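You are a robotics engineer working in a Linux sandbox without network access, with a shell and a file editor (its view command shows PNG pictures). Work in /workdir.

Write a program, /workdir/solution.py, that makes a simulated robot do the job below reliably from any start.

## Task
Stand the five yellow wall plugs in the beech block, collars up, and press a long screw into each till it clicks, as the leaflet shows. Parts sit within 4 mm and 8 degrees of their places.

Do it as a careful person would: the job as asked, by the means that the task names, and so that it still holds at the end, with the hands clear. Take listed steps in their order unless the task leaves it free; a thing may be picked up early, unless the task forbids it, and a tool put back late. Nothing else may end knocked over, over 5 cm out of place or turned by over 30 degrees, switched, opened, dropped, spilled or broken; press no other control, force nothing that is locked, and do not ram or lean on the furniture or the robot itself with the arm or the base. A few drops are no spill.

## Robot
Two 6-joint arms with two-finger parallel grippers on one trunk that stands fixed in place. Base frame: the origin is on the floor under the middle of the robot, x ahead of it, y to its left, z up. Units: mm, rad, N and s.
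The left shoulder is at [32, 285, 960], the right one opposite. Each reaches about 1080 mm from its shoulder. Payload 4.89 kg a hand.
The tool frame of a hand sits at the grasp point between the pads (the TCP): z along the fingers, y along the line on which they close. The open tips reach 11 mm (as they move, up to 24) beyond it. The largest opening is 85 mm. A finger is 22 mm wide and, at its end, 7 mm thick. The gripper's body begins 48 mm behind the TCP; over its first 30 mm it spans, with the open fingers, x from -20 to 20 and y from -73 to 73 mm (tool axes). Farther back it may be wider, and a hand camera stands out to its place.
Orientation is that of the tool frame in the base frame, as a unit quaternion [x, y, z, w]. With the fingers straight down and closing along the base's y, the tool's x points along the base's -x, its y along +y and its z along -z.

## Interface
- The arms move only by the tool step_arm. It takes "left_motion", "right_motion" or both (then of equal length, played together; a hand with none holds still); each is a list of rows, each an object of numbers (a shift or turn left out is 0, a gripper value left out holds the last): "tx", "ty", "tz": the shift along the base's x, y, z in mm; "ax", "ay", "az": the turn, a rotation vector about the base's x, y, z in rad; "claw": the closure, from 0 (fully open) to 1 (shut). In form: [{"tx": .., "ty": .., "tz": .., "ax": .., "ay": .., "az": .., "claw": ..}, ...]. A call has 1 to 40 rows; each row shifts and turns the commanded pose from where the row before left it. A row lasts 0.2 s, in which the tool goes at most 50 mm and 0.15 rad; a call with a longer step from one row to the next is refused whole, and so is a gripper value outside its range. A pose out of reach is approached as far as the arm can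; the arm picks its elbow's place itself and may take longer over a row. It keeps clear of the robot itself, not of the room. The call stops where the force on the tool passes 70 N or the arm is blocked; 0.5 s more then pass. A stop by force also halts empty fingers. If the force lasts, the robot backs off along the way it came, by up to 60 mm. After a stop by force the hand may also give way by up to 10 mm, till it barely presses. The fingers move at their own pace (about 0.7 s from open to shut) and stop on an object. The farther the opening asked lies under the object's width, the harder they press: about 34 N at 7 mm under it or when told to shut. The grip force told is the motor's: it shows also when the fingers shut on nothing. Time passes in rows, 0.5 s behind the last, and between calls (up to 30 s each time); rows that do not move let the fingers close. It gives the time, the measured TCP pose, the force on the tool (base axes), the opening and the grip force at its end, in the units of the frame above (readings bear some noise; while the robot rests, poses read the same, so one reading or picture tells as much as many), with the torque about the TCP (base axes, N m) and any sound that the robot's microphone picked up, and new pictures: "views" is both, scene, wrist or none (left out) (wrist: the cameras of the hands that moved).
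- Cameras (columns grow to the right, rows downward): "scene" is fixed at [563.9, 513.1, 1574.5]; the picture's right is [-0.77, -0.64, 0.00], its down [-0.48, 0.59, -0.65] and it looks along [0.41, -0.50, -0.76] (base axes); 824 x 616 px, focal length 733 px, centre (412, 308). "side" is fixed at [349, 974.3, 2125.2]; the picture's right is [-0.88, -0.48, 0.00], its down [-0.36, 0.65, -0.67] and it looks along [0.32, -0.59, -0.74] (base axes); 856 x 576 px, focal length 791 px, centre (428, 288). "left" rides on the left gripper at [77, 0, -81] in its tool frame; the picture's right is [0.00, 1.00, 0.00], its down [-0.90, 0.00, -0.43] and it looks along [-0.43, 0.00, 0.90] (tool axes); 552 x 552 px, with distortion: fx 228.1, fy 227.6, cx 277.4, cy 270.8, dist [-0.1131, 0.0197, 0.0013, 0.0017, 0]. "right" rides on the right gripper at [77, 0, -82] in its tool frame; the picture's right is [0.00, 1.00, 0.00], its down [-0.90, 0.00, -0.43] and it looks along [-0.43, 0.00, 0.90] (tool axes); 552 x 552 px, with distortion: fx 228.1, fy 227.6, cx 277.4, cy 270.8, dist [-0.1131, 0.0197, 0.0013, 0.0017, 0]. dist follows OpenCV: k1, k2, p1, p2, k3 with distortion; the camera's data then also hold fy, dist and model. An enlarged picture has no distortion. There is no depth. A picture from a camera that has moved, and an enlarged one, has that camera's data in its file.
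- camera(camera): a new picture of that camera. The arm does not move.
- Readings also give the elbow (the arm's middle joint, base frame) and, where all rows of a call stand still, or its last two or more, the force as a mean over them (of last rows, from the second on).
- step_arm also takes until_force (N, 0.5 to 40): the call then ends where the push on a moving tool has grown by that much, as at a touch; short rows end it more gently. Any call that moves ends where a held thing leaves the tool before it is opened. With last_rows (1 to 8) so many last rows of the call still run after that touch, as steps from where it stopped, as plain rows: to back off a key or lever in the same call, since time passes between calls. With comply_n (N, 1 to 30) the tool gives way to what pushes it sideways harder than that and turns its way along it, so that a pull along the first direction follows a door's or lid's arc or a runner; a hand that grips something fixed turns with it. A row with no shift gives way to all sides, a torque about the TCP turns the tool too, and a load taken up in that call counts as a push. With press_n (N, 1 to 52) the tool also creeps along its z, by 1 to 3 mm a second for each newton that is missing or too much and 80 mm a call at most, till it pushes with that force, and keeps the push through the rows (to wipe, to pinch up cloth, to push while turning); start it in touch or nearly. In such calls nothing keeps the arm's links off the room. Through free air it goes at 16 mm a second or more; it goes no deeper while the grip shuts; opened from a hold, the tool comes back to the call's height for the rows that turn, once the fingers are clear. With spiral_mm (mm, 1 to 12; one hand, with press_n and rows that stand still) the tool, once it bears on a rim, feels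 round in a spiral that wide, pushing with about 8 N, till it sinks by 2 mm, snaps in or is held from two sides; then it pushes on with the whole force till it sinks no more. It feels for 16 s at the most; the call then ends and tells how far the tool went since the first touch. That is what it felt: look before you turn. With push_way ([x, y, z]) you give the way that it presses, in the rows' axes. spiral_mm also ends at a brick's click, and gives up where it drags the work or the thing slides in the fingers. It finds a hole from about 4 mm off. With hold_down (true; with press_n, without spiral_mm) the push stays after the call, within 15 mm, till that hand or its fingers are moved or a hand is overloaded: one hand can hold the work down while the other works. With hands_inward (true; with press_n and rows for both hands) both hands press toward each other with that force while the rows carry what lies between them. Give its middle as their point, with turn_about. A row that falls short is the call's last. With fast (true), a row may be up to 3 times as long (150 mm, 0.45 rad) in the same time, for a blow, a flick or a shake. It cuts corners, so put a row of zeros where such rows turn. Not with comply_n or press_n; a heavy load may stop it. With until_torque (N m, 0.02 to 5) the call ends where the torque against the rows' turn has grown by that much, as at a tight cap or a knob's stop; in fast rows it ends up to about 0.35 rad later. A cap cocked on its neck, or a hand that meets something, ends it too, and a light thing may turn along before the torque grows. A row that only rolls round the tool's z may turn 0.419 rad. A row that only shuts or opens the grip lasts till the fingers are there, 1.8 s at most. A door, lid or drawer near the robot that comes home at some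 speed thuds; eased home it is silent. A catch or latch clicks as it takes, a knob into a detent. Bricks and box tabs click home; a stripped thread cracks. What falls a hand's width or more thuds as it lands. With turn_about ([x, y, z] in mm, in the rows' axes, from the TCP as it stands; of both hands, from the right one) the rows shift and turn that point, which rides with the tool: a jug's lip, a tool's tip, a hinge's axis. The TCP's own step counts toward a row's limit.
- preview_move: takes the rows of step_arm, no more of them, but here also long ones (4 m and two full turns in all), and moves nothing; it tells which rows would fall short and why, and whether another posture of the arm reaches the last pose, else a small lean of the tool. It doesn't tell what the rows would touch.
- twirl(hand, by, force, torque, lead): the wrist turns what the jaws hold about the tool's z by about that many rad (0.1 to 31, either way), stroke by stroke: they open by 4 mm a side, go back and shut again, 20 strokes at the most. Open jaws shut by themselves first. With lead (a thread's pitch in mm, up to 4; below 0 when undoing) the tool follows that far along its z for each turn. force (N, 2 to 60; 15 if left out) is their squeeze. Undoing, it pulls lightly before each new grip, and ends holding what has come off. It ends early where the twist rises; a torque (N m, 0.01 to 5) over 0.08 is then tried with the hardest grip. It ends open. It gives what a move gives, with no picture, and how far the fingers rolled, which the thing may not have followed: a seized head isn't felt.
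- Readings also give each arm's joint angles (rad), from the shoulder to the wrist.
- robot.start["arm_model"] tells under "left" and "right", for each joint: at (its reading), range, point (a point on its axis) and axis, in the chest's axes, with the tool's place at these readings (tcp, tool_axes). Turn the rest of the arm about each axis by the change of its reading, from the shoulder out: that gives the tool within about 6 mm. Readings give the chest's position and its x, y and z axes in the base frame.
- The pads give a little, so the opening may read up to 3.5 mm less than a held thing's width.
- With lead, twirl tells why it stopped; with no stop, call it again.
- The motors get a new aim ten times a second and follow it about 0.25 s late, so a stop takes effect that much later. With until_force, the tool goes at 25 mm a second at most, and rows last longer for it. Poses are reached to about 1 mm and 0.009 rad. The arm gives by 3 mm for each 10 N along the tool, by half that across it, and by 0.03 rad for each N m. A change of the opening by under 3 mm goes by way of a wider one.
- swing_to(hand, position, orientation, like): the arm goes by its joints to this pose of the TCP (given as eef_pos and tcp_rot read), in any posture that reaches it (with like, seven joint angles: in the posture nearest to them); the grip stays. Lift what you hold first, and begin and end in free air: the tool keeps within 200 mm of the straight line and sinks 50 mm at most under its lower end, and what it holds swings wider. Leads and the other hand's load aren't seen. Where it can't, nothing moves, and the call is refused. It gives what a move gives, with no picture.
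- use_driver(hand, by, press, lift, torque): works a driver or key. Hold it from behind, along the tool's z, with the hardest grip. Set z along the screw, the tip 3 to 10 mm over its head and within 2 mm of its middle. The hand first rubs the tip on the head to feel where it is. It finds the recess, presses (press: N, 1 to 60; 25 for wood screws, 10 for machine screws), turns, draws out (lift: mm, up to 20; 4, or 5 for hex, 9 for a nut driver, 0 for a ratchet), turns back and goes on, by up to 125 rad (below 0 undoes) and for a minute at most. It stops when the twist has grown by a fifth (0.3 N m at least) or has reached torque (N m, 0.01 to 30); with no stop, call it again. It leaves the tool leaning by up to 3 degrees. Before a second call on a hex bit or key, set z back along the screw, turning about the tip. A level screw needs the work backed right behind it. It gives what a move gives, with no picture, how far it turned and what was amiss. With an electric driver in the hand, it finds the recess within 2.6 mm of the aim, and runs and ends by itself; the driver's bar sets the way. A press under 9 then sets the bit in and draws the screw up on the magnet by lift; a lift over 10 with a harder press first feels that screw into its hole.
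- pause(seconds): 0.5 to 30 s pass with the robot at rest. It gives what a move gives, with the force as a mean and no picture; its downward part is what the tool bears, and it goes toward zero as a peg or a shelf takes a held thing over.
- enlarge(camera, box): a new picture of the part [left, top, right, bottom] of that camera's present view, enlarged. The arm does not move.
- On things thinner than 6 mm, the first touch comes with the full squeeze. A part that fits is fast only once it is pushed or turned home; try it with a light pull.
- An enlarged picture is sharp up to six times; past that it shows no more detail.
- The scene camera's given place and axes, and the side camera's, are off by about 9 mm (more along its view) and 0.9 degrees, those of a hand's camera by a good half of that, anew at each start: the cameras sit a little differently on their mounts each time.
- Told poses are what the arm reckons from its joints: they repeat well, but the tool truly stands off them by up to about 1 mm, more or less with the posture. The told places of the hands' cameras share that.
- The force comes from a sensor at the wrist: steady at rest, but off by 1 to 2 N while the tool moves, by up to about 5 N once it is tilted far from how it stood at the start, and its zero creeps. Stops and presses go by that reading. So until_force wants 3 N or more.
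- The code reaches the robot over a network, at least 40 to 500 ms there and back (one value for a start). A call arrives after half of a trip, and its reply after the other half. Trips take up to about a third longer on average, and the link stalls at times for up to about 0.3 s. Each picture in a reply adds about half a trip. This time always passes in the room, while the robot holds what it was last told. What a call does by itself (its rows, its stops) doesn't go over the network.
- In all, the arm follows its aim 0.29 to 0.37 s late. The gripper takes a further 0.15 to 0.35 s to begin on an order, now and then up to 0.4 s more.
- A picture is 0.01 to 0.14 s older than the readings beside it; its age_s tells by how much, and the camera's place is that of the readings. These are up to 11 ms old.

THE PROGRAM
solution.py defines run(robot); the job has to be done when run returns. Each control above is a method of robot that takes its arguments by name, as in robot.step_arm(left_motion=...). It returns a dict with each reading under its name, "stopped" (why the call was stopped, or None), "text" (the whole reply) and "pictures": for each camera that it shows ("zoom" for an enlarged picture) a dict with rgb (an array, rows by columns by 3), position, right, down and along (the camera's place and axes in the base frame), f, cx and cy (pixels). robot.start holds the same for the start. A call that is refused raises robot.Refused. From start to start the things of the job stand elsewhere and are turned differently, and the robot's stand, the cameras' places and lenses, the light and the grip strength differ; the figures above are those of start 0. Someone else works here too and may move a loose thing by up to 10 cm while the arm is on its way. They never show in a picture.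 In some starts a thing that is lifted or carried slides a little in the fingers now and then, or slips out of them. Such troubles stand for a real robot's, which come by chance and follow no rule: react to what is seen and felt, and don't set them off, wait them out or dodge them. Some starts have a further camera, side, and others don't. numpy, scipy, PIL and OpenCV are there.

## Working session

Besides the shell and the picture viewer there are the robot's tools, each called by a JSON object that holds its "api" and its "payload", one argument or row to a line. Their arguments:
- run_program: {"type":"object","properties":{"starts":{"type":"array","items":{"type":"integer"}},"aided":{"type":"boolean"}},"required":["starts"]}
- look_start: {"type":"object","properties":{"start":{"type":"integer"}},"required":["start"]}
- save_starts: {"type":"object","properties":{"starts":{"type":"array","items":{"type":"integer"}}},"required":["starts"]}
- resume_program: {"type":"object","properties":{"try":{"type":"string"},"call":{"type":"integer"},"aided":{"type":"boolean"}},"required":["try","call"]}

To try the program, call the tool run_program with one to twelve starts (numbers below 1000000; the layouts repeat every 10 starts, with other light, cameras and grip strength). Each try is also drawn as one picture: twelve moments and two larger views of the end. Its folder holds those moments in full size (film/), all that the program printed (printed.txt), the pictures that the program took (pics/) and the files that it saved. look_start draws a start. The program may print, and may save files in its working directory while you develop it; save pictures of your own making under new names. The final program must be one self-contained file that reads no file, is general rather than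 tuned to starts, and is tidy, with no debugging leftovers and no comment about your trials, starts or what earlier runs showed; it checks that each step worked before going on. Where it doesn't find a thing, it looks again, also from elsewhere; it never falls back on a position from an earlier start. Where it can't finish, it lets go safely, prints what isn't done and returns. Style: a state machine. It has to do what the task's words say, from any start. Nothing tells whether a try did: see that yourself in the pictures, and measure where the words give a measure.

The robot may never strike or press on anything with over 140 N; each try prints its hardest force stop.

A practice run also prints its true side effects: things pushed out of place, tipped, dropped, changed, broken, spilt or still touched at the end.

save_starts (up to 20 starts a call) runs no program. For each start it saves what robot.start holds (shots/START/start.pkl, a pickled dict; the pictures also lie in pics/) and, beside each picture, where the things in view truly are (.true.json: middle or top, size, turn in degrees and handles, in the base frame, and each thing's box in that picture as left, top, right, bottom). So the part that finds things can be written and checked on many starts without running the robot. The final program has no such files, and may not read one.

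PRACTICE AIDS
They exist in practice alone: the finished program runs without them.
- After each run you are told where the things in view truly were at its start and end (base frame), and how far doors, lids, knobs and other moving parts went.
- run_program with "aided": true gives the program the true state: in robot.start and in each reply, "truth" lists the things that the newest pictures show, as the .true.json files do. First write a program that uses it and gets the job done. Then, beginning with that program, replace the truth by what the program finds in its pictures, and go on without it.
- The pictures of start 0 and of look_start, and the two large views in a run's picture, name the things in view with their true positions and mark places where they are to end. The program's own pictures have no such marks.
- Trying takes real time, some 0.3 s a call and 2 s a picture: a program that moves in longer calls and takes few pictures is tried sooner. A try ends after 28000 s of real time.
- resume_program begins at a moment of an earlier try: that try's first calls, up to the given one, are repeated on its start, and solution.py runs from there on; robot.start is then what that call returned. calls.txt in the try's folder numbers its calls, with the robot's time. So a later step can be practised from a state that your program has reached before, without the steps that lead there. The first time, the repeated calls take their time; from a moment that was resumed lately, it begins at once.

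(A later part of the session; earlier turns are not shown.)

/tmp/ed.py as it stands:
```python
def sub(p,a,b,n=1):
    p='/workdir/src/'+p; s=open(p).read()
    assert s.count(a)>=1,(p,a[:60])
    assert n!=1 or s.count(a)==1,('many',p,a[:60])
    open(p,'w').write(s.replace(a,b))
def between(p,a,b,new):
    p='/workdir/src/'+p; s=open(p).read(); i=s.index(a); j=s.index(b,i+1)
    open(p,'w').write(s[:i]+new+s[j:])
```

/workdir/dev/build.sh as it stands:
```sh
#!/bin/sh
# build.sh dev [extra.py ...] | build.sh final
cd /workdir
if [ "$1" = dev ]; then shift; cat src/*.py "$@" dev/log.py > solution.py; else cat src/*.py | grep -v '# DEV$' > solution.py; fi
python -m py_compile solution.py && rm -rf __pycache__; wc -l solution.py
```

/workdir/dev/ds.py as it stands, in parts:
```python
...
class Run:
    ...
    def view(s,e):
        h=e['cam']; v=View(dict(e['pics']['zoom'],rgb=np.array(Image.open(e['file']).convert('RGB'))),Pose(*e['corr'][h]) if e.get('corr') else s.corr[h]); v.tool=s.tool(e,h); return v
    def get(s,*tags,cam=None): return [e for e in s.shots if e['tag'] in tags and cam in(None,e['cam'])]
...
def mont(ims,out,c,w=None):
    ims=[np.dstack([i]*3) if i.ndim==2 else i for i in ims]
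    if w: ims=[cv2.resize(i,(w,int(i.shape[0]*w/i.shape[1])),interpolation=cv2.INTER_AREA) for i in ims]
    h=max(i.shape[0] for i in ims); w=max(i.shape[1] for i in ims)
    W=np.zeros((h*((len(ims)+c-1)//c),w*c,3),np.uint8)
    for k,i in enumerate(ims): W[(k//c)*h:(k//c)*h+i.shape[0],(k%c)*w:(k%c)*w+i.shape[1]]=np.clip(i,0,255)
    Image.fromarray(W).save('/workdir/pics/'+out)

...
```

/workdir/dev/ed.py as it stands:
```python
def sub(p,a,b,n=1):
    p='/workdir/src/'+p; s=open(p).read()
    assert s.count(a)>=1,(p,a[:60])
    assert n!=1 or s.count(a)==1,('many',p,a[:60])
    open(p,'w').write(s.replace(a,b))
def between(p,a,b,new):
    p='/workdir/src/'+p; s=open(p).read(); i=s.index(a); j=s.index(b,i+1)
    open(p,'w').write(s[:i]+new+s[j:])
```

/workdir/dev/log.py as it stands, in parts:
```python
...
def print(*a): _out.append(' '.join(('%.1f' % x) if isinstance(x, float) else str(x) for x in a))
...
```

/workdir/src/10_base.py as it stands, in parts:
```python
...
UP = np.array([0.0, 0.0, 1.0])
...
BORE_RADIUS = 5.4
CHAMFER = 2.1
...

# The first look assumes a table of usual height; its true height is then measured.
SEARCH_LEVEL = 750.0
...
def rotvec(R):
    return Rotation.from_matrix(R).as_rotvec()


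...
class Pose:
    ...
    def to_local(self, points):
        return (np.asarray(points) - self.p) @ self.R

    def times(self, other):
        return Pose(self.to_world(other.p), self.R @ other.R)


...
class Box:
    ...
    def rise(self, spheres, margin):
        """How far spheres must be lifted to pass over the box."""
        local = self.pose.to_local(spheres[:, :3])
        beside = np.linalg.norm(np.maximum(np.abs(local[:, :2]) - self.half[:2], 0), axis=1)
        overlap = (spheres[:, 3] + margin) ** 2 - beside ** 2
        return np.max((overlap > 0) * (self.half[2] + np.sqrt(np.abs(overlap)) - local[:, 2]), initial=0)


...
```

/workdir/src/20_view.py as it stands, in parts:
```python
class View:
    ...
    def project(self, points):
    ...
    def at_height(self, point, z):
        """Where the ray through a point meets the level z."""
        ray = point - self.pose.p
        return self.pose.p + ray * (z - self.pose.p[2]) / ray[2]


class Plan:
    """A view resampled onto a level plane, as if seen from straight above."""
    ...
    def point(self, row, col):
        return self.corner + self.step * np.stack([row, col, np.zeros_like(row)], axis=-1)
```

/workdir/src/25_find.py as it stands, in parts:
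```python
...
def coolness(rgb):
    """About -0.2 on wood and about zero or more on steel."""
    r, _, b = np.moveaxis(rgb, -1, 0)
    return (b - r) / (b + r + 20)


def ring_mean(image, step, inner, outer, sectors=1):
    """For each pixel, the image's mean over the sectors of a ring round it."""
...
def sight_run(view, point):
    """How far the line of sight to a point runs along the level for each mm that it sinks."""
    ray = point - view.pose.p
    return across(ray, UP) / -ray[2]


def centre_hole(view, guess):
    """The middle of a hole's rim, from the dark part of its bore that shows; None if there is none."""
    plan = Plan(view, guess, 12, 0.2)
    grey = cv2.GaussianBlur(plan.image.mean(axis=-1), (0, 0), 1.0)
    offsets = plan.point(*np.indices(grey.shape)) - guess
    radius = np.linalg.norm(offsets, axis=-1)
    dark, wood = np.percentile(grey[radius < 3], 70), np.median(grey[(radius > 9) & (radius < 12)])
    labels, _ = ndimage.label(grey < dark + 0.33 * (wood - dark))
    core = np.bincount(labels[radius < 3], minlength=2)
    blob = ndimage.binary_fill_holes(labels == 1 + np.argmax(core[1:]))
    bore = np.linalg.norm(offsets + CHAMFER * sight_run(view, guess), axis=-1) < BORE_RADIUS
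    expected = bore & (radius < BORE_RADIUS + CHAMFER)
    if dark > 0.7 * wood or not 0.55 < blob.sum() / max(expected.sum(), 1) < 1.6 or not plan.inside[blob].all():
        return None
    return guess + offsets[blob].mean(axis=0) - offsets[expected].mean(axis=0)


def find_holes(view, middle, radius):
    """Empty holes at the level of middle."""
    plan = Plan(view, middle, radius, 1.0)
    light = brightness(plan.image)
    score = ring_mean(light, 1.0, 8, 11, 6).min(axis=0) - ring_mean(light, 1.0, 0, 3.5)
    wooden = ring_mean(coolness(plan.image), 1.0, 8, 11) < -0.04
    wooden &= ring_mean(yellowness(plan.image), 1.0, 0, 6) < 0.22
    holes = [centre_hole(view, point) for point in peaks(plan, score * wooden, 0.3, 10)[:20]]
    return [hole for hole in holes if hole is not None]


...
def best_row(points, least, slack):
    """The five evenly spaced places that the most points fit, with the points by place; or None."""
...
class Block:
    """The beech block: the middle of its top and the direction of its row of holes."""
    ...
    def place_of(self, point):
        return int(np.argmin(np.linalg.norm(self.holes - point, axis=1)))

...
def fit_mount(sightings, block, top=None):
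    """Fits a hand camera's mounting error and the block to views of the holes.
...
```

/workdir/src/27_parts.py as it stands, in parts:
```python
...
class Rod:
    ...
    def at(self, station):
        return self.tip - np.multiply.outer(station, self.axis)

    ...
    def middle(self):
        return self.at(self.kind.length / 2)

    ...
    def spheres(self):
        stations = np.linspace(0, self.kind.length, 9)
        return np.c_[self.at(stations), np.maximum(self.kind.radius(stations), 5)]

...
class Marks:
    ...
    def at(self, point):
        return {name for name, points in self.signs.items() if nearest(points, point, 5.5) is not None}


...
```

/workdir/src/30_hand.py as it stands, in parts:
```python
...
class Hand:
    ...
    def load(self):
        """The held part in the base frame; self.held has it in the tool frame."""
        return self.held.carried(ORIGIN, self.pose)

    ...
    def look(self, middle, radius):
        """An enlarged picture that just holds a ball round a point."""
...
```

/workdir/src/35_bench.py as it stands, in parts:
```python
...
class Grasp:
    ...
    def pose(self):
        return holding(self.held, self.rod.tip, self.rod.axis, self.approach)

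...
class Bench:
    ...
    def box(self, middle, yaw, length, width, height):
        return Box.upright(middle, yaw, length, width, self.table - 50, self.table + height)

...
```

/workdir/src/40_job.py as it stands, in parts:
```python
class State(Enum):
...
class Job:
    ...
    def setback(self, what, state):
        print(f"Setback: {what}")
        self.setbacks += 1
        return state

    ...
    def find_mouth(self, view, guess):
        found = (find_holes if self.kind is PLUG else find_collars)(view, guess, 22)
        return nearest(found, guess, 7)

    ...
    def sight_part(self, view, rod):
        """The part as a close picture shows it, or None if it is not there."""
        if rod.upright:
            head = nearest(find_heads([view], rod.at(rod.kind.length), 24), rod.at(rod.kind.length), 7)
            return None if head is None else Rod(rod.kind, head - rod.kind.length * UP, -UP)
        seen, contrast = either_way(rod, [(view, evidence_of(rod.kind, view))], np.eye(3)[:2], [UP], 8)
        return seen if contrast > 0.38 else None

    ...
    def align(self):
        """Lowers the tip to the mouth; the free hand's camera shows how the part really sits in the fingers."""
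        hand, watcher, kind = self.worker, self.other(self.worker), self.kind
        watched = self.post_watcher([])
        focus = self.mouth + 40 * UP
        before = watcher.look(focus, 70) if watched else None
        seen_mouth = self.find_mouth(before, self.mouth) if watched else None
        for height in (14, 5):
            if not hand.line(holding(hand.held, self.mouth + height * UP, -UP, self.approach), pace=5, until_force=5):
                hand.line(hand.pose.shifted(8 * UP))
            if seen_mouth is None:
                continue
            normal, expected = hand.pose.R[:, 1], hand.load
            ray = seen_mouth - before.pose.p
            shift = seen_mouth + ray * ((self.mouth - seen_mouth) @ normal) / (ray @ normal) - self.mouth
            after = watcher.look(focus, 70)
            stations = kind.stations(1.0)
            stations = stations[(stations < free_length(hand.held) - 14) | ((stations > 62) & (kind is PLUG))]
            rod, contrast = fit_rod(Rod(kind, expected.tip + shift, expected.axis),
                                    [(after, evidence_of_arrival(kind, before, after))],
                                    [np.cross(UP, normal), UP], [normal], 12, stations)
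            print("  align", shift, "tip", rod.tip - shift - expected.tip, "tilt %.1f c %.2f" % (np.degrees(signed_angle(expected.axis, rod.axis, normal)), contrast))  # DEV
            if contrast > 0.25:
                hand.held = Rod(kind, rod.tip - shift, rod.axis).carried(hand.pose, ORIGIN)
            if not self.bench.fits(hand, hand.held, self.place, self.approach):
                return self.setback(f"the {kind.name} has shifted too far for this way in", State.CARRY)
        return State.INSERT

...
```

```bash
cd /workdir; for s in 21 24 27 28 29; do echo "== $s"; grep -v "align\|verify\|sunk\|lying\|heard=snap\|^PICK" runs/014_start$s/out.txt | cut -c1-200; done
```

```text
== 21
FIND_BLOCK n=0 t=0.0
  block [814.1 103.4 793.2] 35.9 [None, None, None, None, None]
CALIBRATE n=4 t=12.6
   [29] heard=None stop=stopped in row 12 (left hand): the force on the tool changed
  block [813.7 102.6 798. ] 35.7 [None, None, None, None, None]
FIND_PARTS n=30 t=85.7
  parts [868.7 359.5 759. ][ 0 10  0] [906.8 359.9 759. ][ 0 10  0] [945.3 360.5 759. ][ 0 10  0] [983.2 361.  759. ][ 0 10  0] [1021.3  361.4  759. ][ 0 10  0]
Setback: the mouth is not where it was
INSPECT n=45 t=138.8
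  block [750.2  81.2 798. ] 37.0 [None, None, None, None, None]
INSPECT n=136 t=323.8
  block [750.2  81.2 798. ] 37.0 ['p', 'p', 'p', 'p', 'p']
FIND_PARTS n=143 t=342.7
  parts [ 870.2 -252.7  792.5][  0   0 -10] [ 879.3 -212.8  792.5][  0   0 -10] [ 884.4 -173.7  792.5][  0   0 -10] [ 884.8 -134.8  792.5][  0   0 -10] [891.5 -98.  792.5][  0   0 -10]
INSPECT n=244 t=565.3
  block [750.2  81.2 798. ] 37.0 ['s', 's', 's', 's', 's']
FINISH n=251 t=583.8
Done: five plugs stand in the block, each with its screw pressed home.
== 24
FIND_BLOCK n=0 t=0.0
  block [900.5  64.  787.2] 151.4 [None, None, None, None, None]
CALIBRATE n=3 t=7.8
Setback: the views of the block disagree
  block [900.5  64.  787.2] 151.4 [None, None, None, None, None]
FIND_BLOCK n=14 t=34.1
  block [901.1  64.8 787.4] 151.3 [None, None, None, None, None]
CALIBRATE n=17 t=48.3
   [42] heard=None stop=stopped in row 11 (left hand): the force on the tool changed
  block [890.5  66.9 798.2] 151.7 [None, None, None, None, None]
FIND_PARTS n=43 t=114.8
  parts [869.1 311.  759.2][ 0 10  0] [907.  310.9 759.2][ 0 10  0] [945.1 310.7 759.2][ 0 10  0] [983.  310.7 759.2][ 0 10  0] [1021.3  310.6  759.2][ 0 10  0]
INSPECT n=138 t=328.6
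  block [890.5  66.9 798.2] 151.7 ['p', 'p', 'p', 'p', 'p']
FIND_PARTS n=145 t=347.7
  parts [ 887.7 -289.9  792.7][  0   0 -10] [ 880.6 -249.   792.7][  0   0 -10] [ 870.8 -211.   792.7][  0   0 -10] [ 856.5 -175.1  792.7][  0   0 -10] [ 848.6 -138.1  792.7][  0   0 -10]
INSPECT n=246 t=570.6
  block [890.5  66.9 798.2] 151.7 ['s', 's', 's', 's', 's']
FINISH n=253 t=590.7
Done: five plugs stand in the block, each with its screw pressed home.
== 27
FIND_BLOCK n=0 t=0.0
  block [801.2 -42.  794.6] 168.7 [None, None, None, None, None]
CALIBRATE n=3 t=7.3
Setback: the block's top was not felt
  block [807.6 -36.7 796.2] 168.8 [None, None, None, None, None]
FIND_BLOCK n=29 t=86.0
  block [744.1 -79.4 798. ] 169.8 [None, None, None, None, None]
CALIBRATE n=32 t=99.0
   [56] heard=None stop=stopped in row 10 (left hand): the force on the tool changed
  block [744.2 -79.3 798.1] 169.4 [None, None, None, None, None]
FIND_PARTS n=57 t=169.1
  parts [876.7 272.7 759.1][ 0 10  0] [914.7 272.4 759.1][ 0 10  0] [952.9 272.3 759.1][ 0 10  0] [991.1 272.2 759.1][ 0 10  0] [1029.1  271.9  759.1][ 0 10  0]
INSPECT n=151 t=394.5
  block [744.2 -79.3 798.1] 169.4 ['p', 'p', 'p', 'p', 'p']
FIND_PARTS n=158 t=415.7
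  parts [ 887.1 -345.5  792.6][  0   0 -10] [ 895.1 -305.1  792.6][  0   0 -10] [ 899.7 -266.1  792.6][  0   0 -10] [ 899.9 -227.8  792.6][  0   0 -10] [ 905.9 -190.5  792.6][  0   0 -10]
INSPECT n=259 t=649.8
  block [744.2 -79.3 798.1] 169.4 ['s', 's', 's', 's', 's']
FINISH n=266 t=669.5
Done: five plugs stand in the block, each with its screw pressed home.
== 28
FIND_BLOCK n=0 t=0.0
  block [859.1  65.3 789.7] -3.1 [None, None, None, None, None]
CALIBRATE n=3 t=7.6
   [28] heard=None stop=stopped in row 11 (left hand): the force on the tool changed
  block [862.9  61.5 798. ] -3.7 [None, None, None, None, None]
FIND_PARTS n=29 t=80.2
  parts [865.4 286.4 759. ][-1 10  0] [903.5 288.4 759. ][-1 10  0] [941.3 290.9 759. ][-1 10  0] [979.3 293.2 759. ][-1 10  0] [1017.4  295.7  759. ][-1 10  0]
INSPECT n=124 t=306.4
  block [862.9  61.5 798. ] -3.7 ['p', 'p', 'p', 'p', 'p']
FIND_PARTS n=131 t=326.8
  parts [ 922.6 -334.   792.5][  0   0 -10] [ 921.4 -292.1  792.5][  0   0 -10] [ 918.  -253.3  792.5][  0   0 -10] [ 909.4 -216.   792.5][  0   0 -10] [ 906.9 -178.4  792.5][  0   0 -10]
   [165] heard=thud stop=stopped in row 20 (right hand): the held thing left the tool
Setback: the screw left the fingers
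RECOVER n=165 t=426.9
INSPECT n=165 t=426.9
  block [862.9  61.5 798. ] -3.7 ['p', 'p', 'p', 'p', 's']
FIND_PARTS n=172 t=447.7
  parts [ 916.4 -253.1  792.5][  0   0 -10] [ 911.6 -213.7  792.5][  0   0 -10] [ 906.8 -173.9  792.5][  0   0 -10]
FIND_PARTS n=236 t=607.1
  parts [916.  -39.  746.1][-8 -6  0]
LAY_DOWN n=255 t=671.2
   [258] heard=None stop=stopped in row 8 (right hand): the force on the tool changed
Setback: the screw needs a new grip
FIND_PARTS n=260 t=686.8
  parts [800.3 -66.2 746.3][ 9 -5  0]
   [277] heard=None stop=stopped in row 7 (right hand): the force on the tool changed
INSPECT n=293 t=780.6
  block [862.9  61.5 798. ] -3.7 ['s', 's', 's', 's', 's']
FINISH n=300 t=801.3
Done: five plugs stand in the block, each with its screw pressed home.
== 29
FIND_BLOCK n=0 t=0.0
  block [884.   83.9 808.5] -6.6 [None, None, None, None, None]
CALIBRATE n=3 t=6.8
   [28] heard=None stop=stopped in row 8 (left hand): the force on the tool changed 
  block [890.5  81.9 798.6] -6.7 [None, None, None, None, None]
FIND_PARTS n=29 t=74.5
  parts [869.5 309.7 759.6][ 0 10  0] [907.7 309.3 759.6][ 0 10  0] [945.8 309.3 759.6][ 0 10  0] [984.  309.2 759.6][ 0 10  0] [1021.9  309.2  759.6][ 0 10  0]
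INSPECT n=124 t=288.1
  block [890.5  81.9 798.6] -6.7 ['p', 'p', 'p', 'p', 'p']
FIND_PARTS n=131 t=307.1
  parts [ 841.3 -292.3  793.1][  0   0 -10] [ 845.7 -251.3  793.1][  0   0 -10] [ 846.6 -212.2  793.1][  0   0 -10] [ 843.2 -173.8  793.1][  0   0 -10] [ 845.9 -136.2  793.1][  0   0 -10]
Setback: the screw is not where it was
FIND_PARTS n=217 t=502.4
  parts [ 845.7 -129.6  793.1][  0   0 -10]
INSPECT n=243 t=570.4
  block [890.5  81.9 798.6] -6.7 ['s', 's', 's', 's', 's']
FINISH n=250 t=590.4
Done: five plugs stand in the block, each with its screw pressed home.
```

View /workdir/runs/014_start21/film.png

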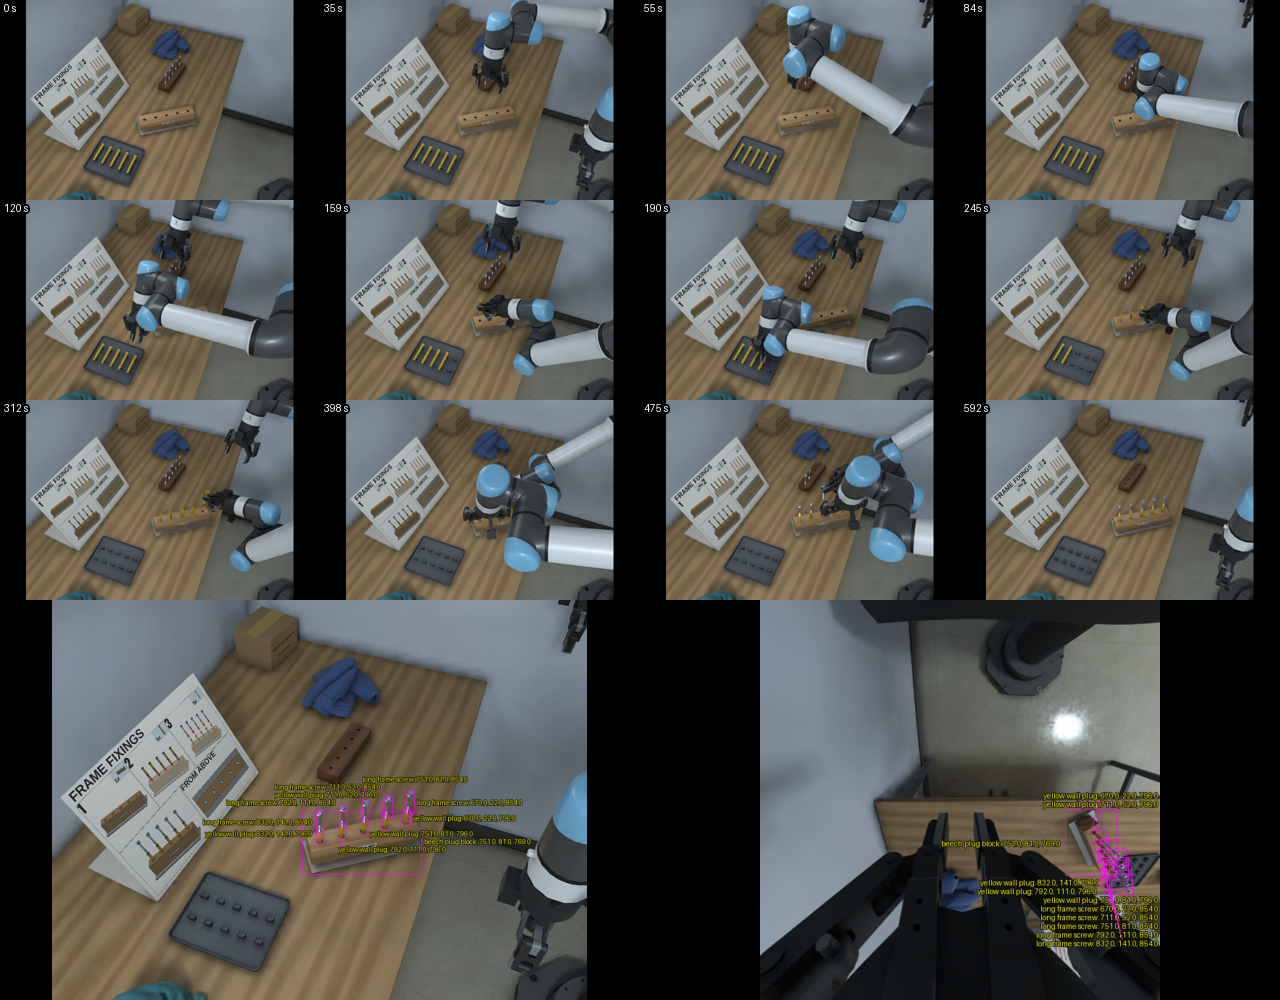

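```bash
cd /workdir; cat dev/ds.py; ls runs/014_start24 runs/014_start24/pics | head -30
```

```text
import pickle,glob,os,sys,numpy as np,cv2
from PIL import Image
src=''.join(open(f).read() for f in sorted(glob.glob('/workdir/src/*.py')))
exec(compile(src,'src','exec'),globals())
np.set_printoptions(precision=2,suppress=True,linewidth=200)
RUNS=['/workdir/runs/006_start4']+sorted(glob.glob('/workdir/runs/007_*'),key=lambda s:int(s.split('start')[1]))
class Run:
        s.path=path; d=pickle.load(open(path+'/log.pkl','rb')); s.start=d['start']; s.log=d['log']
        z=sorted(glob.glob(path+'/pics/*_zoom.png'),key=lambda f:int(os.path.basename(f).split('_')[0])); s.shots=[e for e in s.log if 'zoom' in e['pics']]
        for e,f in zip(s.shots,z[len(z)-len(s.shots):]): e['file']=f
        s.name=path.split('start')[1]; s.corr={h:Pose(np.zeros(3),np.eye(3)) for h in('left','right')}
        if os.path.exists(path+'/corr.pkl'): s.corr={h:Pose(*v) for h,v in pickle.load(open(path+'/corr.pkl','rb')).items()}
    def tool(s,e,h): return Pose(np.array(e['read'][h+'_eef_pos'],float),Rotation.from_quat(e['read'][h+'_tcp_rot']).as_matrix())
    def view(s,e):
        h=e['cam']; v=View(dict(e['pics']['zoom'],rgb=np.array(Image.open(e['file']).convert('RGB'))),Pose(*e['corr'][h]) if e.get('corr') else s.corr[h]); v.tool=s.tool(e,h); return v
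    def get(s,*tags,cam=None): return [e for e in s.shots if e['tag'] in tags and cam in(None,e['cam'])]
def true(e,name): return [t for t in e['truth'] if name in t['name']]
def mont(ims,out,c,w=None):
    ims=[np.dstack([i]*3) if i.ndim==2 else i for i in ims]
    if w: ims=[cv2.resize(i,(w,int(i.shape[0]*w/i.shape[1])),interpolation=cv2.INTER_AREA) for i in ims]
    h=max(i.shape[0] for i in ims); w=max(i.shape[1] for i in ims)
    W=np.zeros((h*((len(ims)+c-1)//c),w*c,3),np.uint8)
    for k,i in enumerate(ims): W[(k//c)*h:(k//c)*h+i.shape[0],(k%c)*w:(k%c)*w+i.shape[1]]=np.clip(i,0,255)
    Image.fromarray(W).save('/workdir/pics/'+out)

class FakeRobot:
    def __init__(s,r):
        s.start=dict(r.start); s.start['pictures']={k:dict(p,rgb=np.zeros((552,552,3),np.uint8)) for k,p in r.start['pictures'].items()}
def draw(v,rods,z=2,img=None):
    im=cv2.resize(v.rgb if img is None else np.dstack([img*255]*3).astype(np.uint8),None,fx=z,fy=z,interpolation=cv2.INTER_CUBIC)
    for rod in rods:
        s=np.array([p[0] for p in rod.kind.profile]); n=unit(np.cross(rod.axis,rod.tip-v.pose.p)); R=rod.kind.radius(s)[:,None]
        px=v.project(np.vstack([rod.at(s)+R*n,(rod.at(s)-R*n)[::-1]]))*z-0.5
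        cv2.polylines(im,[np.round(px*16).astype(np.int32)],True,(255,0,0),1,cv2.LINE_AA,4)
    return im
def crop(v,im,p,half,z=2):
    c=(v.project(p)*z).astype(int); im=cv2.copyMakeBorder(im,half,half,half,half,0); c=np.clip(c,0,552*z)
    return im[c[1]:c[1]+2*half,c[0]:c[0]+2*half]
runs/014_start24:
calls.txt
film
film.png
log.pkl
out.txt
pics
printed.txt
solution.py

runs/014_start24/pics:
000_left.json
000_left.png
000_right.json
000_right.png
000_scene.json
000_scene.png
000_side.json
000_side.png
004_zoom.json
004_zoom.png
009_zoom.json
009_zoom.png
011_zoom.json
011_zoom.png
014_zoom.json
014_zoom.png
016_zoom.json
016_zoom.png
019_zoom.json
```

```bash
cd /workdir; cat > /tmp/a.py <<'E'
exec(open('/workdir/dev/ds.py').read())
r=Run('/workdir/runs/014_start24')
ims=[]
for lo,hi in ((4,14),(18,30)):
    es=[e for e in r.get('calibrate',cam='right') if lo<=e['n']<=hi]
    b=Block(*es[0]['block']); S=[]
    for e in es:
        v=r.view(e); v.pose=v.told
        hs=find_holes(v,b.middle,150); row=best_row(hs,4,0.1)
        print(e['n'],len(hs),row and {b.place_of(p):p for p in row[1].values()})
        if row: S.append((v,{b.place_of(p):p for p in row[1].values()}))
        im=v.rgb.copy()
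        for p in hs: cv2.circle(im,tuple(v.project(p).astype(int).tolist()),8,(255,0,0),1)
        ims.append(im)
    c,bb,m=fit_mount(S,b); print(c.p,rotvec(c.R),bb.middle,m)
mont(ims,'a.png',5,300)
E
python /tmp/a.py
```

```text
6 19 {0: array([986.24,  27.23, 787.19]), 1: array([938.75,  52.68, 787.19]), 2: array([891.16,  78.27, 787.19]), 3: array([843.41, 103.9 , 787.19]), 4: array([795.56, 129.59, 787.19])}
8 15 {0: array([992.28,  24.6 , 787.19]), 1: array([944.02,  50.38, 787.19]), 2: array([895.75,  76.19, 787.19]), 3: array([847.29, 102.09, 787.19]), 4: array([798.74, 128.04, 787.19])}
10 11 {0: array([980.82,  25.2 , 787.19]), 1: array([932.6 ,  51.19, 787.19]), 2: array([884.15,  77.26, 787.19]), 4: array([786.85, 129.74, 787.19])}
12 19 {0: array([1025.15,  105.35,  787.19]), 1: array([1029.03,  215.78,  787.19])}
14 20 {0: array([988.12,  26.59, 787.19]), 1: array([939.97,  52.44, 787.19]), 2: array([891.68,  78.35, 787.19]), 3: array([843.22, 104.36, 787.19]), 4: array([794.66, 130.49, 787.19])}
[-7.18 -2.67 10.07] [-0.   -0.01 -0.01] [890.29  66.83 799.11] 86.66720247041363
20 19 {0: array([985.74,  26.99, 787.45]), 1: array([938.46,  52.36, 787.45]), 2: array([891.05,  77.77, 787.45]), 3: array([843.51, 103.3 , 787.45]), 4: array([795.84, 128.83, 787.45])}
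22 17 {0: array([991.98,  24.33, 787.45]), 1: array([943.96,  50.  , 787.45]), 2: array([895.87,  75.66, 787.45]), 3: array([847.65, 101.43, 787.45]), 4: array([799.33, 127.23, 787.45])}
24 14 {0: array([979.76,  24.41, 787.45]), 1: array([931.79,  50.24, 787.45]), 2: array([883.65,  76.17, 787.45]), 4: array([786.94, 128.24, 787.45])}
26 16 {0: array([990.07,  26.54, 787.45]), 1: array([941.77,  52.39, 787.45]), 2: array([893.41,  78.3 , 787.45]), 3: array([844.91, 104.31, 787.45]), 4: array([796.29, 130.4 , 787.45])}
28 20 {0: array([988.2 ,  26.06, 787.45]), 1: array([940.2 ,  51.76, 787.45]), 2: array([892.14,  77.53, 787.45]), 3: array([843.94, 103.37, 787.45]), 4: array([795.6 , 129.31, 787.45])}
[-6.68 -1.95  9.92] [-0.   -0.01 -0.  ] [890.48  66.85 799.21] 0.30003849993628384
```

View /workdir/pics/a.png

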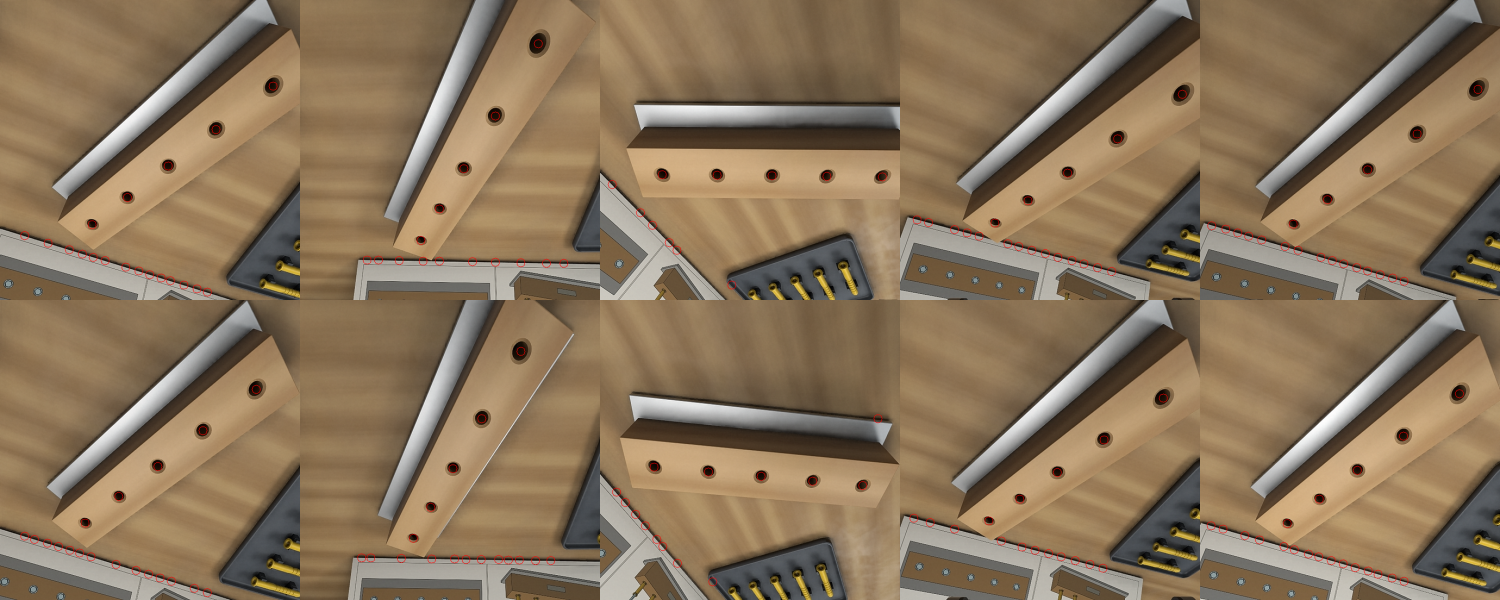

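```bash
cd /workdir; cat > /tmp/a.py <<'E'
exec(open('/workdir/dev/ds.py').read())
def feats(view,guess):
    plan = Plan(view, guess, 12, 0.2)
    grey = cv2.GaussianBlur(plan.image.mean(axis=-1), (0, 0), 1.0)
    offsets = plan.point(*np.indices(grey.shape)) - guess
    radius = np.linalg.norm(offsets, axis=-1)
    dark, wood = np.percentile(grey[radius < 3], 70), np.median(grey[(radius > 9) & (radius < 12)])
    labels, _ = ndimage.label(grey < dark + 0.33 * (wood - dark))
    core = np.bincount(labels[radius < 3], minlength=2)
    blob = ndimage.binary_fill_holes(labels == 1 + np.argmax(core[1:]))
    bore = np.linalg.norm(offsets + CHAMFER * sight_run(view, guess), axis=-1) < BORE_RADIUS
    expected = bore & (radius < BORE_RADIUS + CHAMFER)
    sp=np.linalg.norm(offsets[blob]-offsets[blob].mean(axis=0),axis=1).max()
    return [(blob&expected).sum()/(blob|expected).sum(), sp, dark/wood]
T=[];F=[]
for p in sorted(glob.glob('/workdir/runs/014_*')+glob.glob('/workdir/runs/011_*')):
    if not os.path.exists(p+'/log.pkl'): continue
    r=Run(p)
    cal=r.get('calibrate'); 
    if not cal: continue
    fin=[e for e in r.log if e['tag']=='find_parts']
    if not fin: continue
    B=Block(*fin[0]['block'])
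    last=max(e['n'] for e in r.get('find_block') if e['n']<fin[0]['n'])
    for e in r.shots:
        if e['n']<last or e['tag'] not in('find_block','calibrate','carry','align','inspect') or e['n']>fin[0]['n']+ 60 : continue
        if '21' in r.name and e['n']>36: continue
        v=r.view(e); v.pose=v.told.times(Pose(*fin[0]['corr'][e['cam']]))
        if e['tag'] in('find_block','calibrate'):
            hs=find_holes(v,B.middle+UP*np.random.uniform(-11,11),200)
        else: hs=find_holes(v,B.middle,130)
        for h in hs:
            g=v.at_height(h,B.middle[2]); ok=np.linalg.norm(B.holes-g,axis=1).min()<3
            (T if ok else F).append(feats(v,h)+[int(r.name),e['n']])
T=np.array(T);F=np.array(F); np.savez('/tmp/h.npz',T=T,F=F)
print(len(T),len(F))
for k in range(3): print(np.percentile(T[:,k],[0,0.5,2,50,98,99.5,100]),np.percentile(F[:,k],[0,0.5,2,10,50,90,98,99.5,100]))
for th in (0.5,0.55,0.6,0.65,0.7): print(th,(T[:,0]<th).sum(),(F[:,0]>th).sum())
for th in (7,7.5,8,8.5,9): print(th,(T[:,1]>th).sum(),(F[:,1]<th).sum())
E
time python /tmp/a.py
```

```text
967 852
[0.3  0.44 0.65 0.94 0.99 0.99 0.99] [0.12 0.2  0.23 0.24 0.4  0.66 0.71 0.73 0.97]
[ 4.72  4.91  5.    5.38 12.17 14.47 15.65] [ 3.99  4.44  4.74  5.24 12.78 15.43 17.68 18.24 20.05]
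[0.02 0.02 0.03 0.14 0.37 0.45 0.89] [0.11 0.13 0.14 0.25 0.5  1.22 1.47 1.55 1.66]
0.5 8 289
0.55 13 224
0.6 18 160
0.65 20 98
0.7 22 29
7 43 134
7.5 34 143
8 27 157
8.5 27 171
9 26 189
real	0m53.196s
user	0m49.730s
sys	0m2.832s
```

```bash
cd /workdir; python - <<'E'
s=open('/tmp/a.py').read()
s=s.replace("return [(blob&expected).sum()/(blob|expected).sum(), sp, dark/wood]","""cool=coolness(plan.image); sec=(np.arctan2(offsets[...,0],offsets[...,1])/(2*np.pi)%1*6).astype(int); ring=(radius>8)&(radius<11)
    cs=np.sort([cool[ring&(sec==k)].mean() for k in range(6)])
    IM.append(cv2.resize(plan.image,(60,60)))
    return [(blob&expected).sum()/(blob|expected).sum(), sp, dark/wood, cs[-1], cs[-2],len(IM)-1]""").replace("T=[];F=[]","T=[];F=[];IM=[]").replace("T=T,F=F","T=T,F=F,IM=np.array(IM)")
open('/tmp/a.py','w').write(s)
E
python /tmp/a.py >/dev/null; cat > /tmp/b.py <<'E'
exec(open('/workdir/dev/ds.py').read())
d=np.load('/tmp/h.npz');T,F,IM=d['T'],d['F'],d['IM']
for k in (3,4): print(np.percentile(T[:,k],[0,0.5,2,50,98,99.5,100]),np.percentile(F[:,k],[0,0.5,2,10,50,90,98,99.5,100]))
a=T[np.argsort(T[:,0])][:40]; b=F[np.argsort(-F[:,0])][:60]; c=T[np.argsort(-T[:,3])][:20]
print(a[:,0]);print(b[:,0]);print(b[:,3]);print(c[:,3])
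mont([IM[int(i)] for i in np.r_[a[:,5],b[:,5],c[:,5]]],'a.png',20)
E
python /tmp/b.py
```

```text
[-0.27 -0.27 -0.26 -0.2  -0.14 -0.12 -0.02] [-0.24 -0.18 -0.09 -0.05  0.01  0.08  0.09  0.11  0.11]
[-0.27 -0.27 -0.26 -0.2  -0.14 -0.13 -0.03] [-0.25 -0.22 -0.14 -0.08  0.    0.07  0.09  0.1   0.1 ]
[0.3  0.36 0.39 0.41 0.42 0.44 0.45 0.49 0.51 0.52 0.53 0.53 0.53 0.58 0.59 0.59 0.6  0.6  0.62 0.63 0.69 0.7  0.72 0.73 0.74 0.75 0.76 0.76 0.76 0.76 0.76 0.76 0.76 0.77 0.78 0.78 0.78 0.78 0.78
 0.79]
[0.97 0.75 0.74 0.74 0.73 0.73 0.73 0.73 0.72 0.72 0.72 0.72 0.72 0.72 0.72 0.71 0.71 0.71 0.71 0.71 0.71 0.71 0.71 0.71 0.71 0.71 0.71 0.7  0.7  0.7  0.7  0.7  0.7  0.7  0.7  0.7  0.7  0.7  0.7
 0.69 0.69 0.69 0.69 0.69 0.69 0.69 0.69 0.69 0.69 0.69 0.69 0.69 0.69 0.69 0.69 0.69 0.68 0.68 0.68 0.68]
[-0.22 -0.   -0.07 -0.07  0.   -0.06 -0.03  0.   -0.02 -0.04  0.03 -0.03 -0.04 -0.04  0.03 -0.02 -0.07  0.1  -0.05 -0.04  0.03 -0.05 -0.05  0.09 -0.09 -0.01 -0.   -0.11 -0.02 -0.04 -0.08  0.09 -0.
  0.    0.01 -0.02 -0.07  0.02  0.01 -0.05 -0.01 -0.03  0.04 -0.02 -0.07  0.   -0.06 -0.04  0.07 -0.03 -0.08 -0.02 -0.03 -0.02 -0.05 -0.03 -0.02 -0.06 -0.05 -0.  ]
[-0.02 -0.09 -0.12 -0.12 -0.12 -0.12 -0.13 -0.13 -0.13 -0.13 -0.13 -0.13 -0.13 -0.13 -0.13 -0.13 -0.13 -0.13 -0.13 -0.14]
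```

View /workdir/pics/a.png

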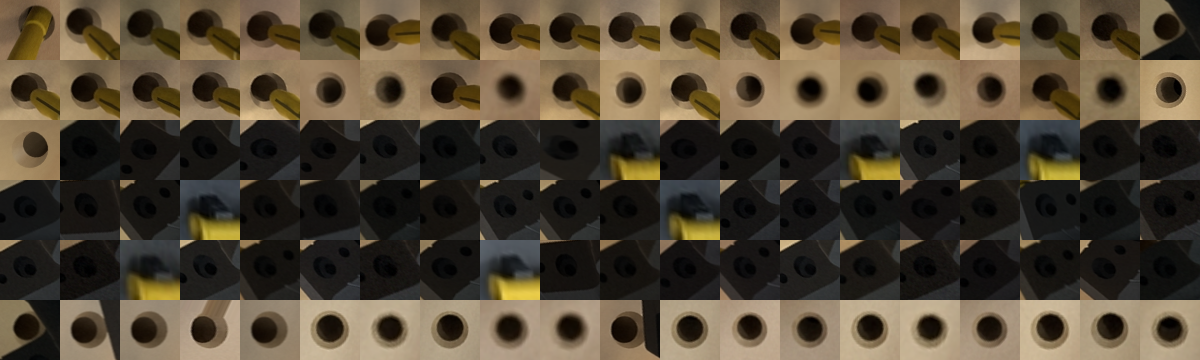

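```bash
cd /workdir; cat > /tmp/e.py <<'E'
exec(open('/workdir/dev/ed.py').read())
sub('25_find.py', """    if dark > 0.7 * wood or not 0.55 < blob.sum() / max(expected.sum(), 1) < 1.6 or not plan.inside[blob].all():
        return None
    return guess + offsets[blob].mean(axis=0) - offsets[expected].mean(axis=0)
""", """    if dark > 0.7 * wood or not 0.55 < blob.sum() / max(expected.sum(), 1) < 1.6 or not plan.inside[blob].all():
        return None
    centre = offsets[blob].mean(axis=0)
    compact = np.percentile(np.linalg.norm(offsets[blob] - centre, axis=1), 95) < BORE_RADIUS + CHAMFER
    return guess + centre - offsets[expected].mean(axis=0) if compact else None
""")
sub('25_find.py', """    wooden = ring_mean(coolness(plan.image), 1.0, 8, 11) < -0.04
""", """    wooden = np.sort(ring_mean(coolness(plan.image), 1.0, 8, 11, 6), axis=0)[-2] < -0.05
""")
sub('40_job.py', "rod.at(rod.kind.length), 24), rod.at(rod.kind.length), 7)", "rod.at(rod.kind.length), 28), rod.at(rod.kind.length), 10)")
E
python /tmp/e.py; python /tmp/a.py | head -1; python - <<'E'
import numpy as np
d=np.load('/tmp/h.npz');T,F=d['T'],d['F']
print(np.sort(T[:,0])[:30].round(2), (T[:,0]>0.7).sum())
E
python /tmp/b.py >/dev/null 2>&1; cat > /tmp/c.py <<'E'
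exec(open('/workdir/dev/ds.py').read())
d=np.load('/tmp/h.npz');T,F,IM=d['T'],d['F'],d['IM']
mont([IM[int(i)] for i in F[:100,5]],'a.png',20)
E
python /tmp/c.py
```

```text
958 145
[0.49 0.51 0.53 0.53 0.58 0.59 0.59 0.6  0.6  0.62 0.63 0.69 0.7  0.72
 0.73 0.74 0.74 0.74 0.75 0.76 0.76 0.76 0.76 0.76 0.77 0.77 0.77 0.77
 0.77 0.78] 945
```

View /workdir/pics/a.png

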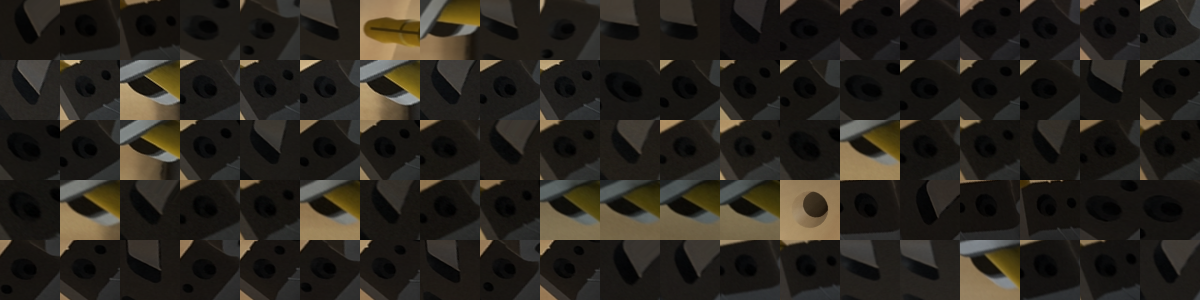

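```bash
cd /workdir; cat > /tmp/e.py <<'E'
exec(open('/workdir/dev/ed.py').read())
sub('10_base.py', """# The first look assumes""", """# Paths pass over everything within this distance of a thing, as someone may have moved it.
LEEWAY = 100.0

# The first look assumes""")
sub('10_base.py', '''        """How far spheres must be lifted to pass over the box."""
        local = self.pose.to_local(spheres[:, :3])
        beside = np.linalg.norm(np.maximum(np.abs(local[:, :2]) - self.half[:2], 0), axis=1)
        overlap = (spheres[:, 3] + margin) ** 2 - beside ** 2
''', '''        """How far spheres must be lifted to pass over the box, wherever within the leeway it stands."""
        local = self.pose.to_local(spheres[:, :3])
        beside = np.linalg.norm(np.maximum(np.abs(local[:, :2]) - self.half[:2], 0), axis=1)
        overlap = (spheres[:, 3] + margin) ** 2 - np.maximum(beside - LEEWAY, 0) ** 2
''')
sub('40_job.py', """        seen_mouth = self.find_mouth(before, self.mouth) if watched else None
""", """        seen_mouth = self.find_mouth(before, self.mouth) if watched else None
        if seen_mouth is None and self.find_mouth(hand.look(self.mouth, 30), self.mouth) is None:
            return self.setback("the mouth is no longer there", State.INSPECT)
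""")
E
python /tmp/e.py; dev/build.sh dev; grep -o "fall short[^\"]*\|fell short[^\"]*" -r runs/014_start2*/calls.txt | head; python - <<'E'
import pickle,glob,collections,re
c=collections.Counter()
for p in glob.glob('/workdir/runs/014_*/log.pkl'):
    for e in pickle.load(open(p,'rb'))['log']:
        if e['text']: c[re.sub(r'-?[\d.]+','#',e['text'].split('time_s')[0])[:200]]+=1
for k,v in c.most_common(): print(v,repr(k))
E
```

```text
1556 solution.py
1653 ''
```

```bash
cd /workdir; python - <<'E'
import pickle,glob,collections,re
c=collections.Counter()
for p in glob.glob('/workdir/runs/014_*/log.pkl'):
    for e in pickle.load(open(p,'rb'))['log']:
        if e['text']:
            for l in e['text'].split('\n'):
                c[re.sub(r'-?[\d.]+','#',l)[:160]]+=1
for k,v in c.most_common(): print(v,repr(k))
E
cat dev/moves.py
```

```text
1653 'time_s: #'
1653 'left_eef_pos: [#, #, #]'
1653 'left_tcp_rot: [#, #, #, #]'
1653 'left_wrist_force: [#, #, #]'
1653 'left_torque: [#, #, #]'
1653 'left_grip_width: #'
1653 'left_grasp_force: #'
1653 'left_joint angles: [#, #, #, #, #, #, #]'
1653 'left_elbow: [#, #, #]'
1653 'right_eef_pos: [#, #, #]'
1653 'right_tcp_rot: [#, #, #, #]'
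1653 'right_wrist_force: [#, #, #]'
1653 'right_torque: [#, #, #]'
1653 'right_grip_width: #'
1653 'right_grasp_force: #'
1653 'right_joint angles: [#, #, #, #, #, #, #]'
1653 'right_elbow: [#, #, #]'
1653 'chest position: [#, #, #]'
1653 'chest axes: [[#, #, #], [#, #, #], [#, #, #]]'
831 "left joints allow a turn about the tool's z of: [#, #]"
822 "right joints allow a turn about the tool's z of: [#, #]"
205 'left_mean force: [#, #, #]'
205 'right_mean force: [#, #, #]'
50 'heard: snap'
30 "stopped in row # (right hand): the force on the tool changed by as much as was asked; the commanded pose now lies on the row's line, as far along as the tool go"
10 "stopped in row # (left hand): the force on the tool changed by as much as was asked; the commanded pose now lies on the row's line, as far along as the tool got"
1 'heard: thud'
1 'stopped in row # (right hand): the held thing left the tool; the commanded pose is now the measured one'


# ---- dev: wrong beliefs, as if things had been moved ----
_mrng = np.random.default_rng()
_moved = {}
def _jolt():
    return heading(_mrng.uniform(0, 6.3)) * _mrng.uniform(15, 60)
_carry2, _pick2 = Job.carry, Job.pick
def _move_carry(self):
    key = ('block', self.kind.name)
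    if key not in _moved and len(self.bench.open_places(self.kind)) == 2:
        _moved[key] = 1; d = _jolt(); b = self.bench.block
        self.bench.block = Block(b.middle + d, b.yaw + _mrng.uniform(-0.2, 0.2)); print('  MOVED block', -d)
    return _carry2(self)
def _move_pick(self):
    key = ('parts', self.kind.name)
    if key not in _moved and len(self.bench.open_places(self.kind)) == 3:
        _moved[key] = 1; d = _jolt() * [1, 1, 0]; d[0] = -abs(d[0])
        for rod in self.bench.loose: rod.tip = rod.tip + d
        for box in self.bench.saddles + self.bench.stand: box.pose.p = box.pose.p + d
        print('  MOVED parts', -d)
    return _pick2(self)
Job.carry, Job.pick = _move_carry, _move_pick
```

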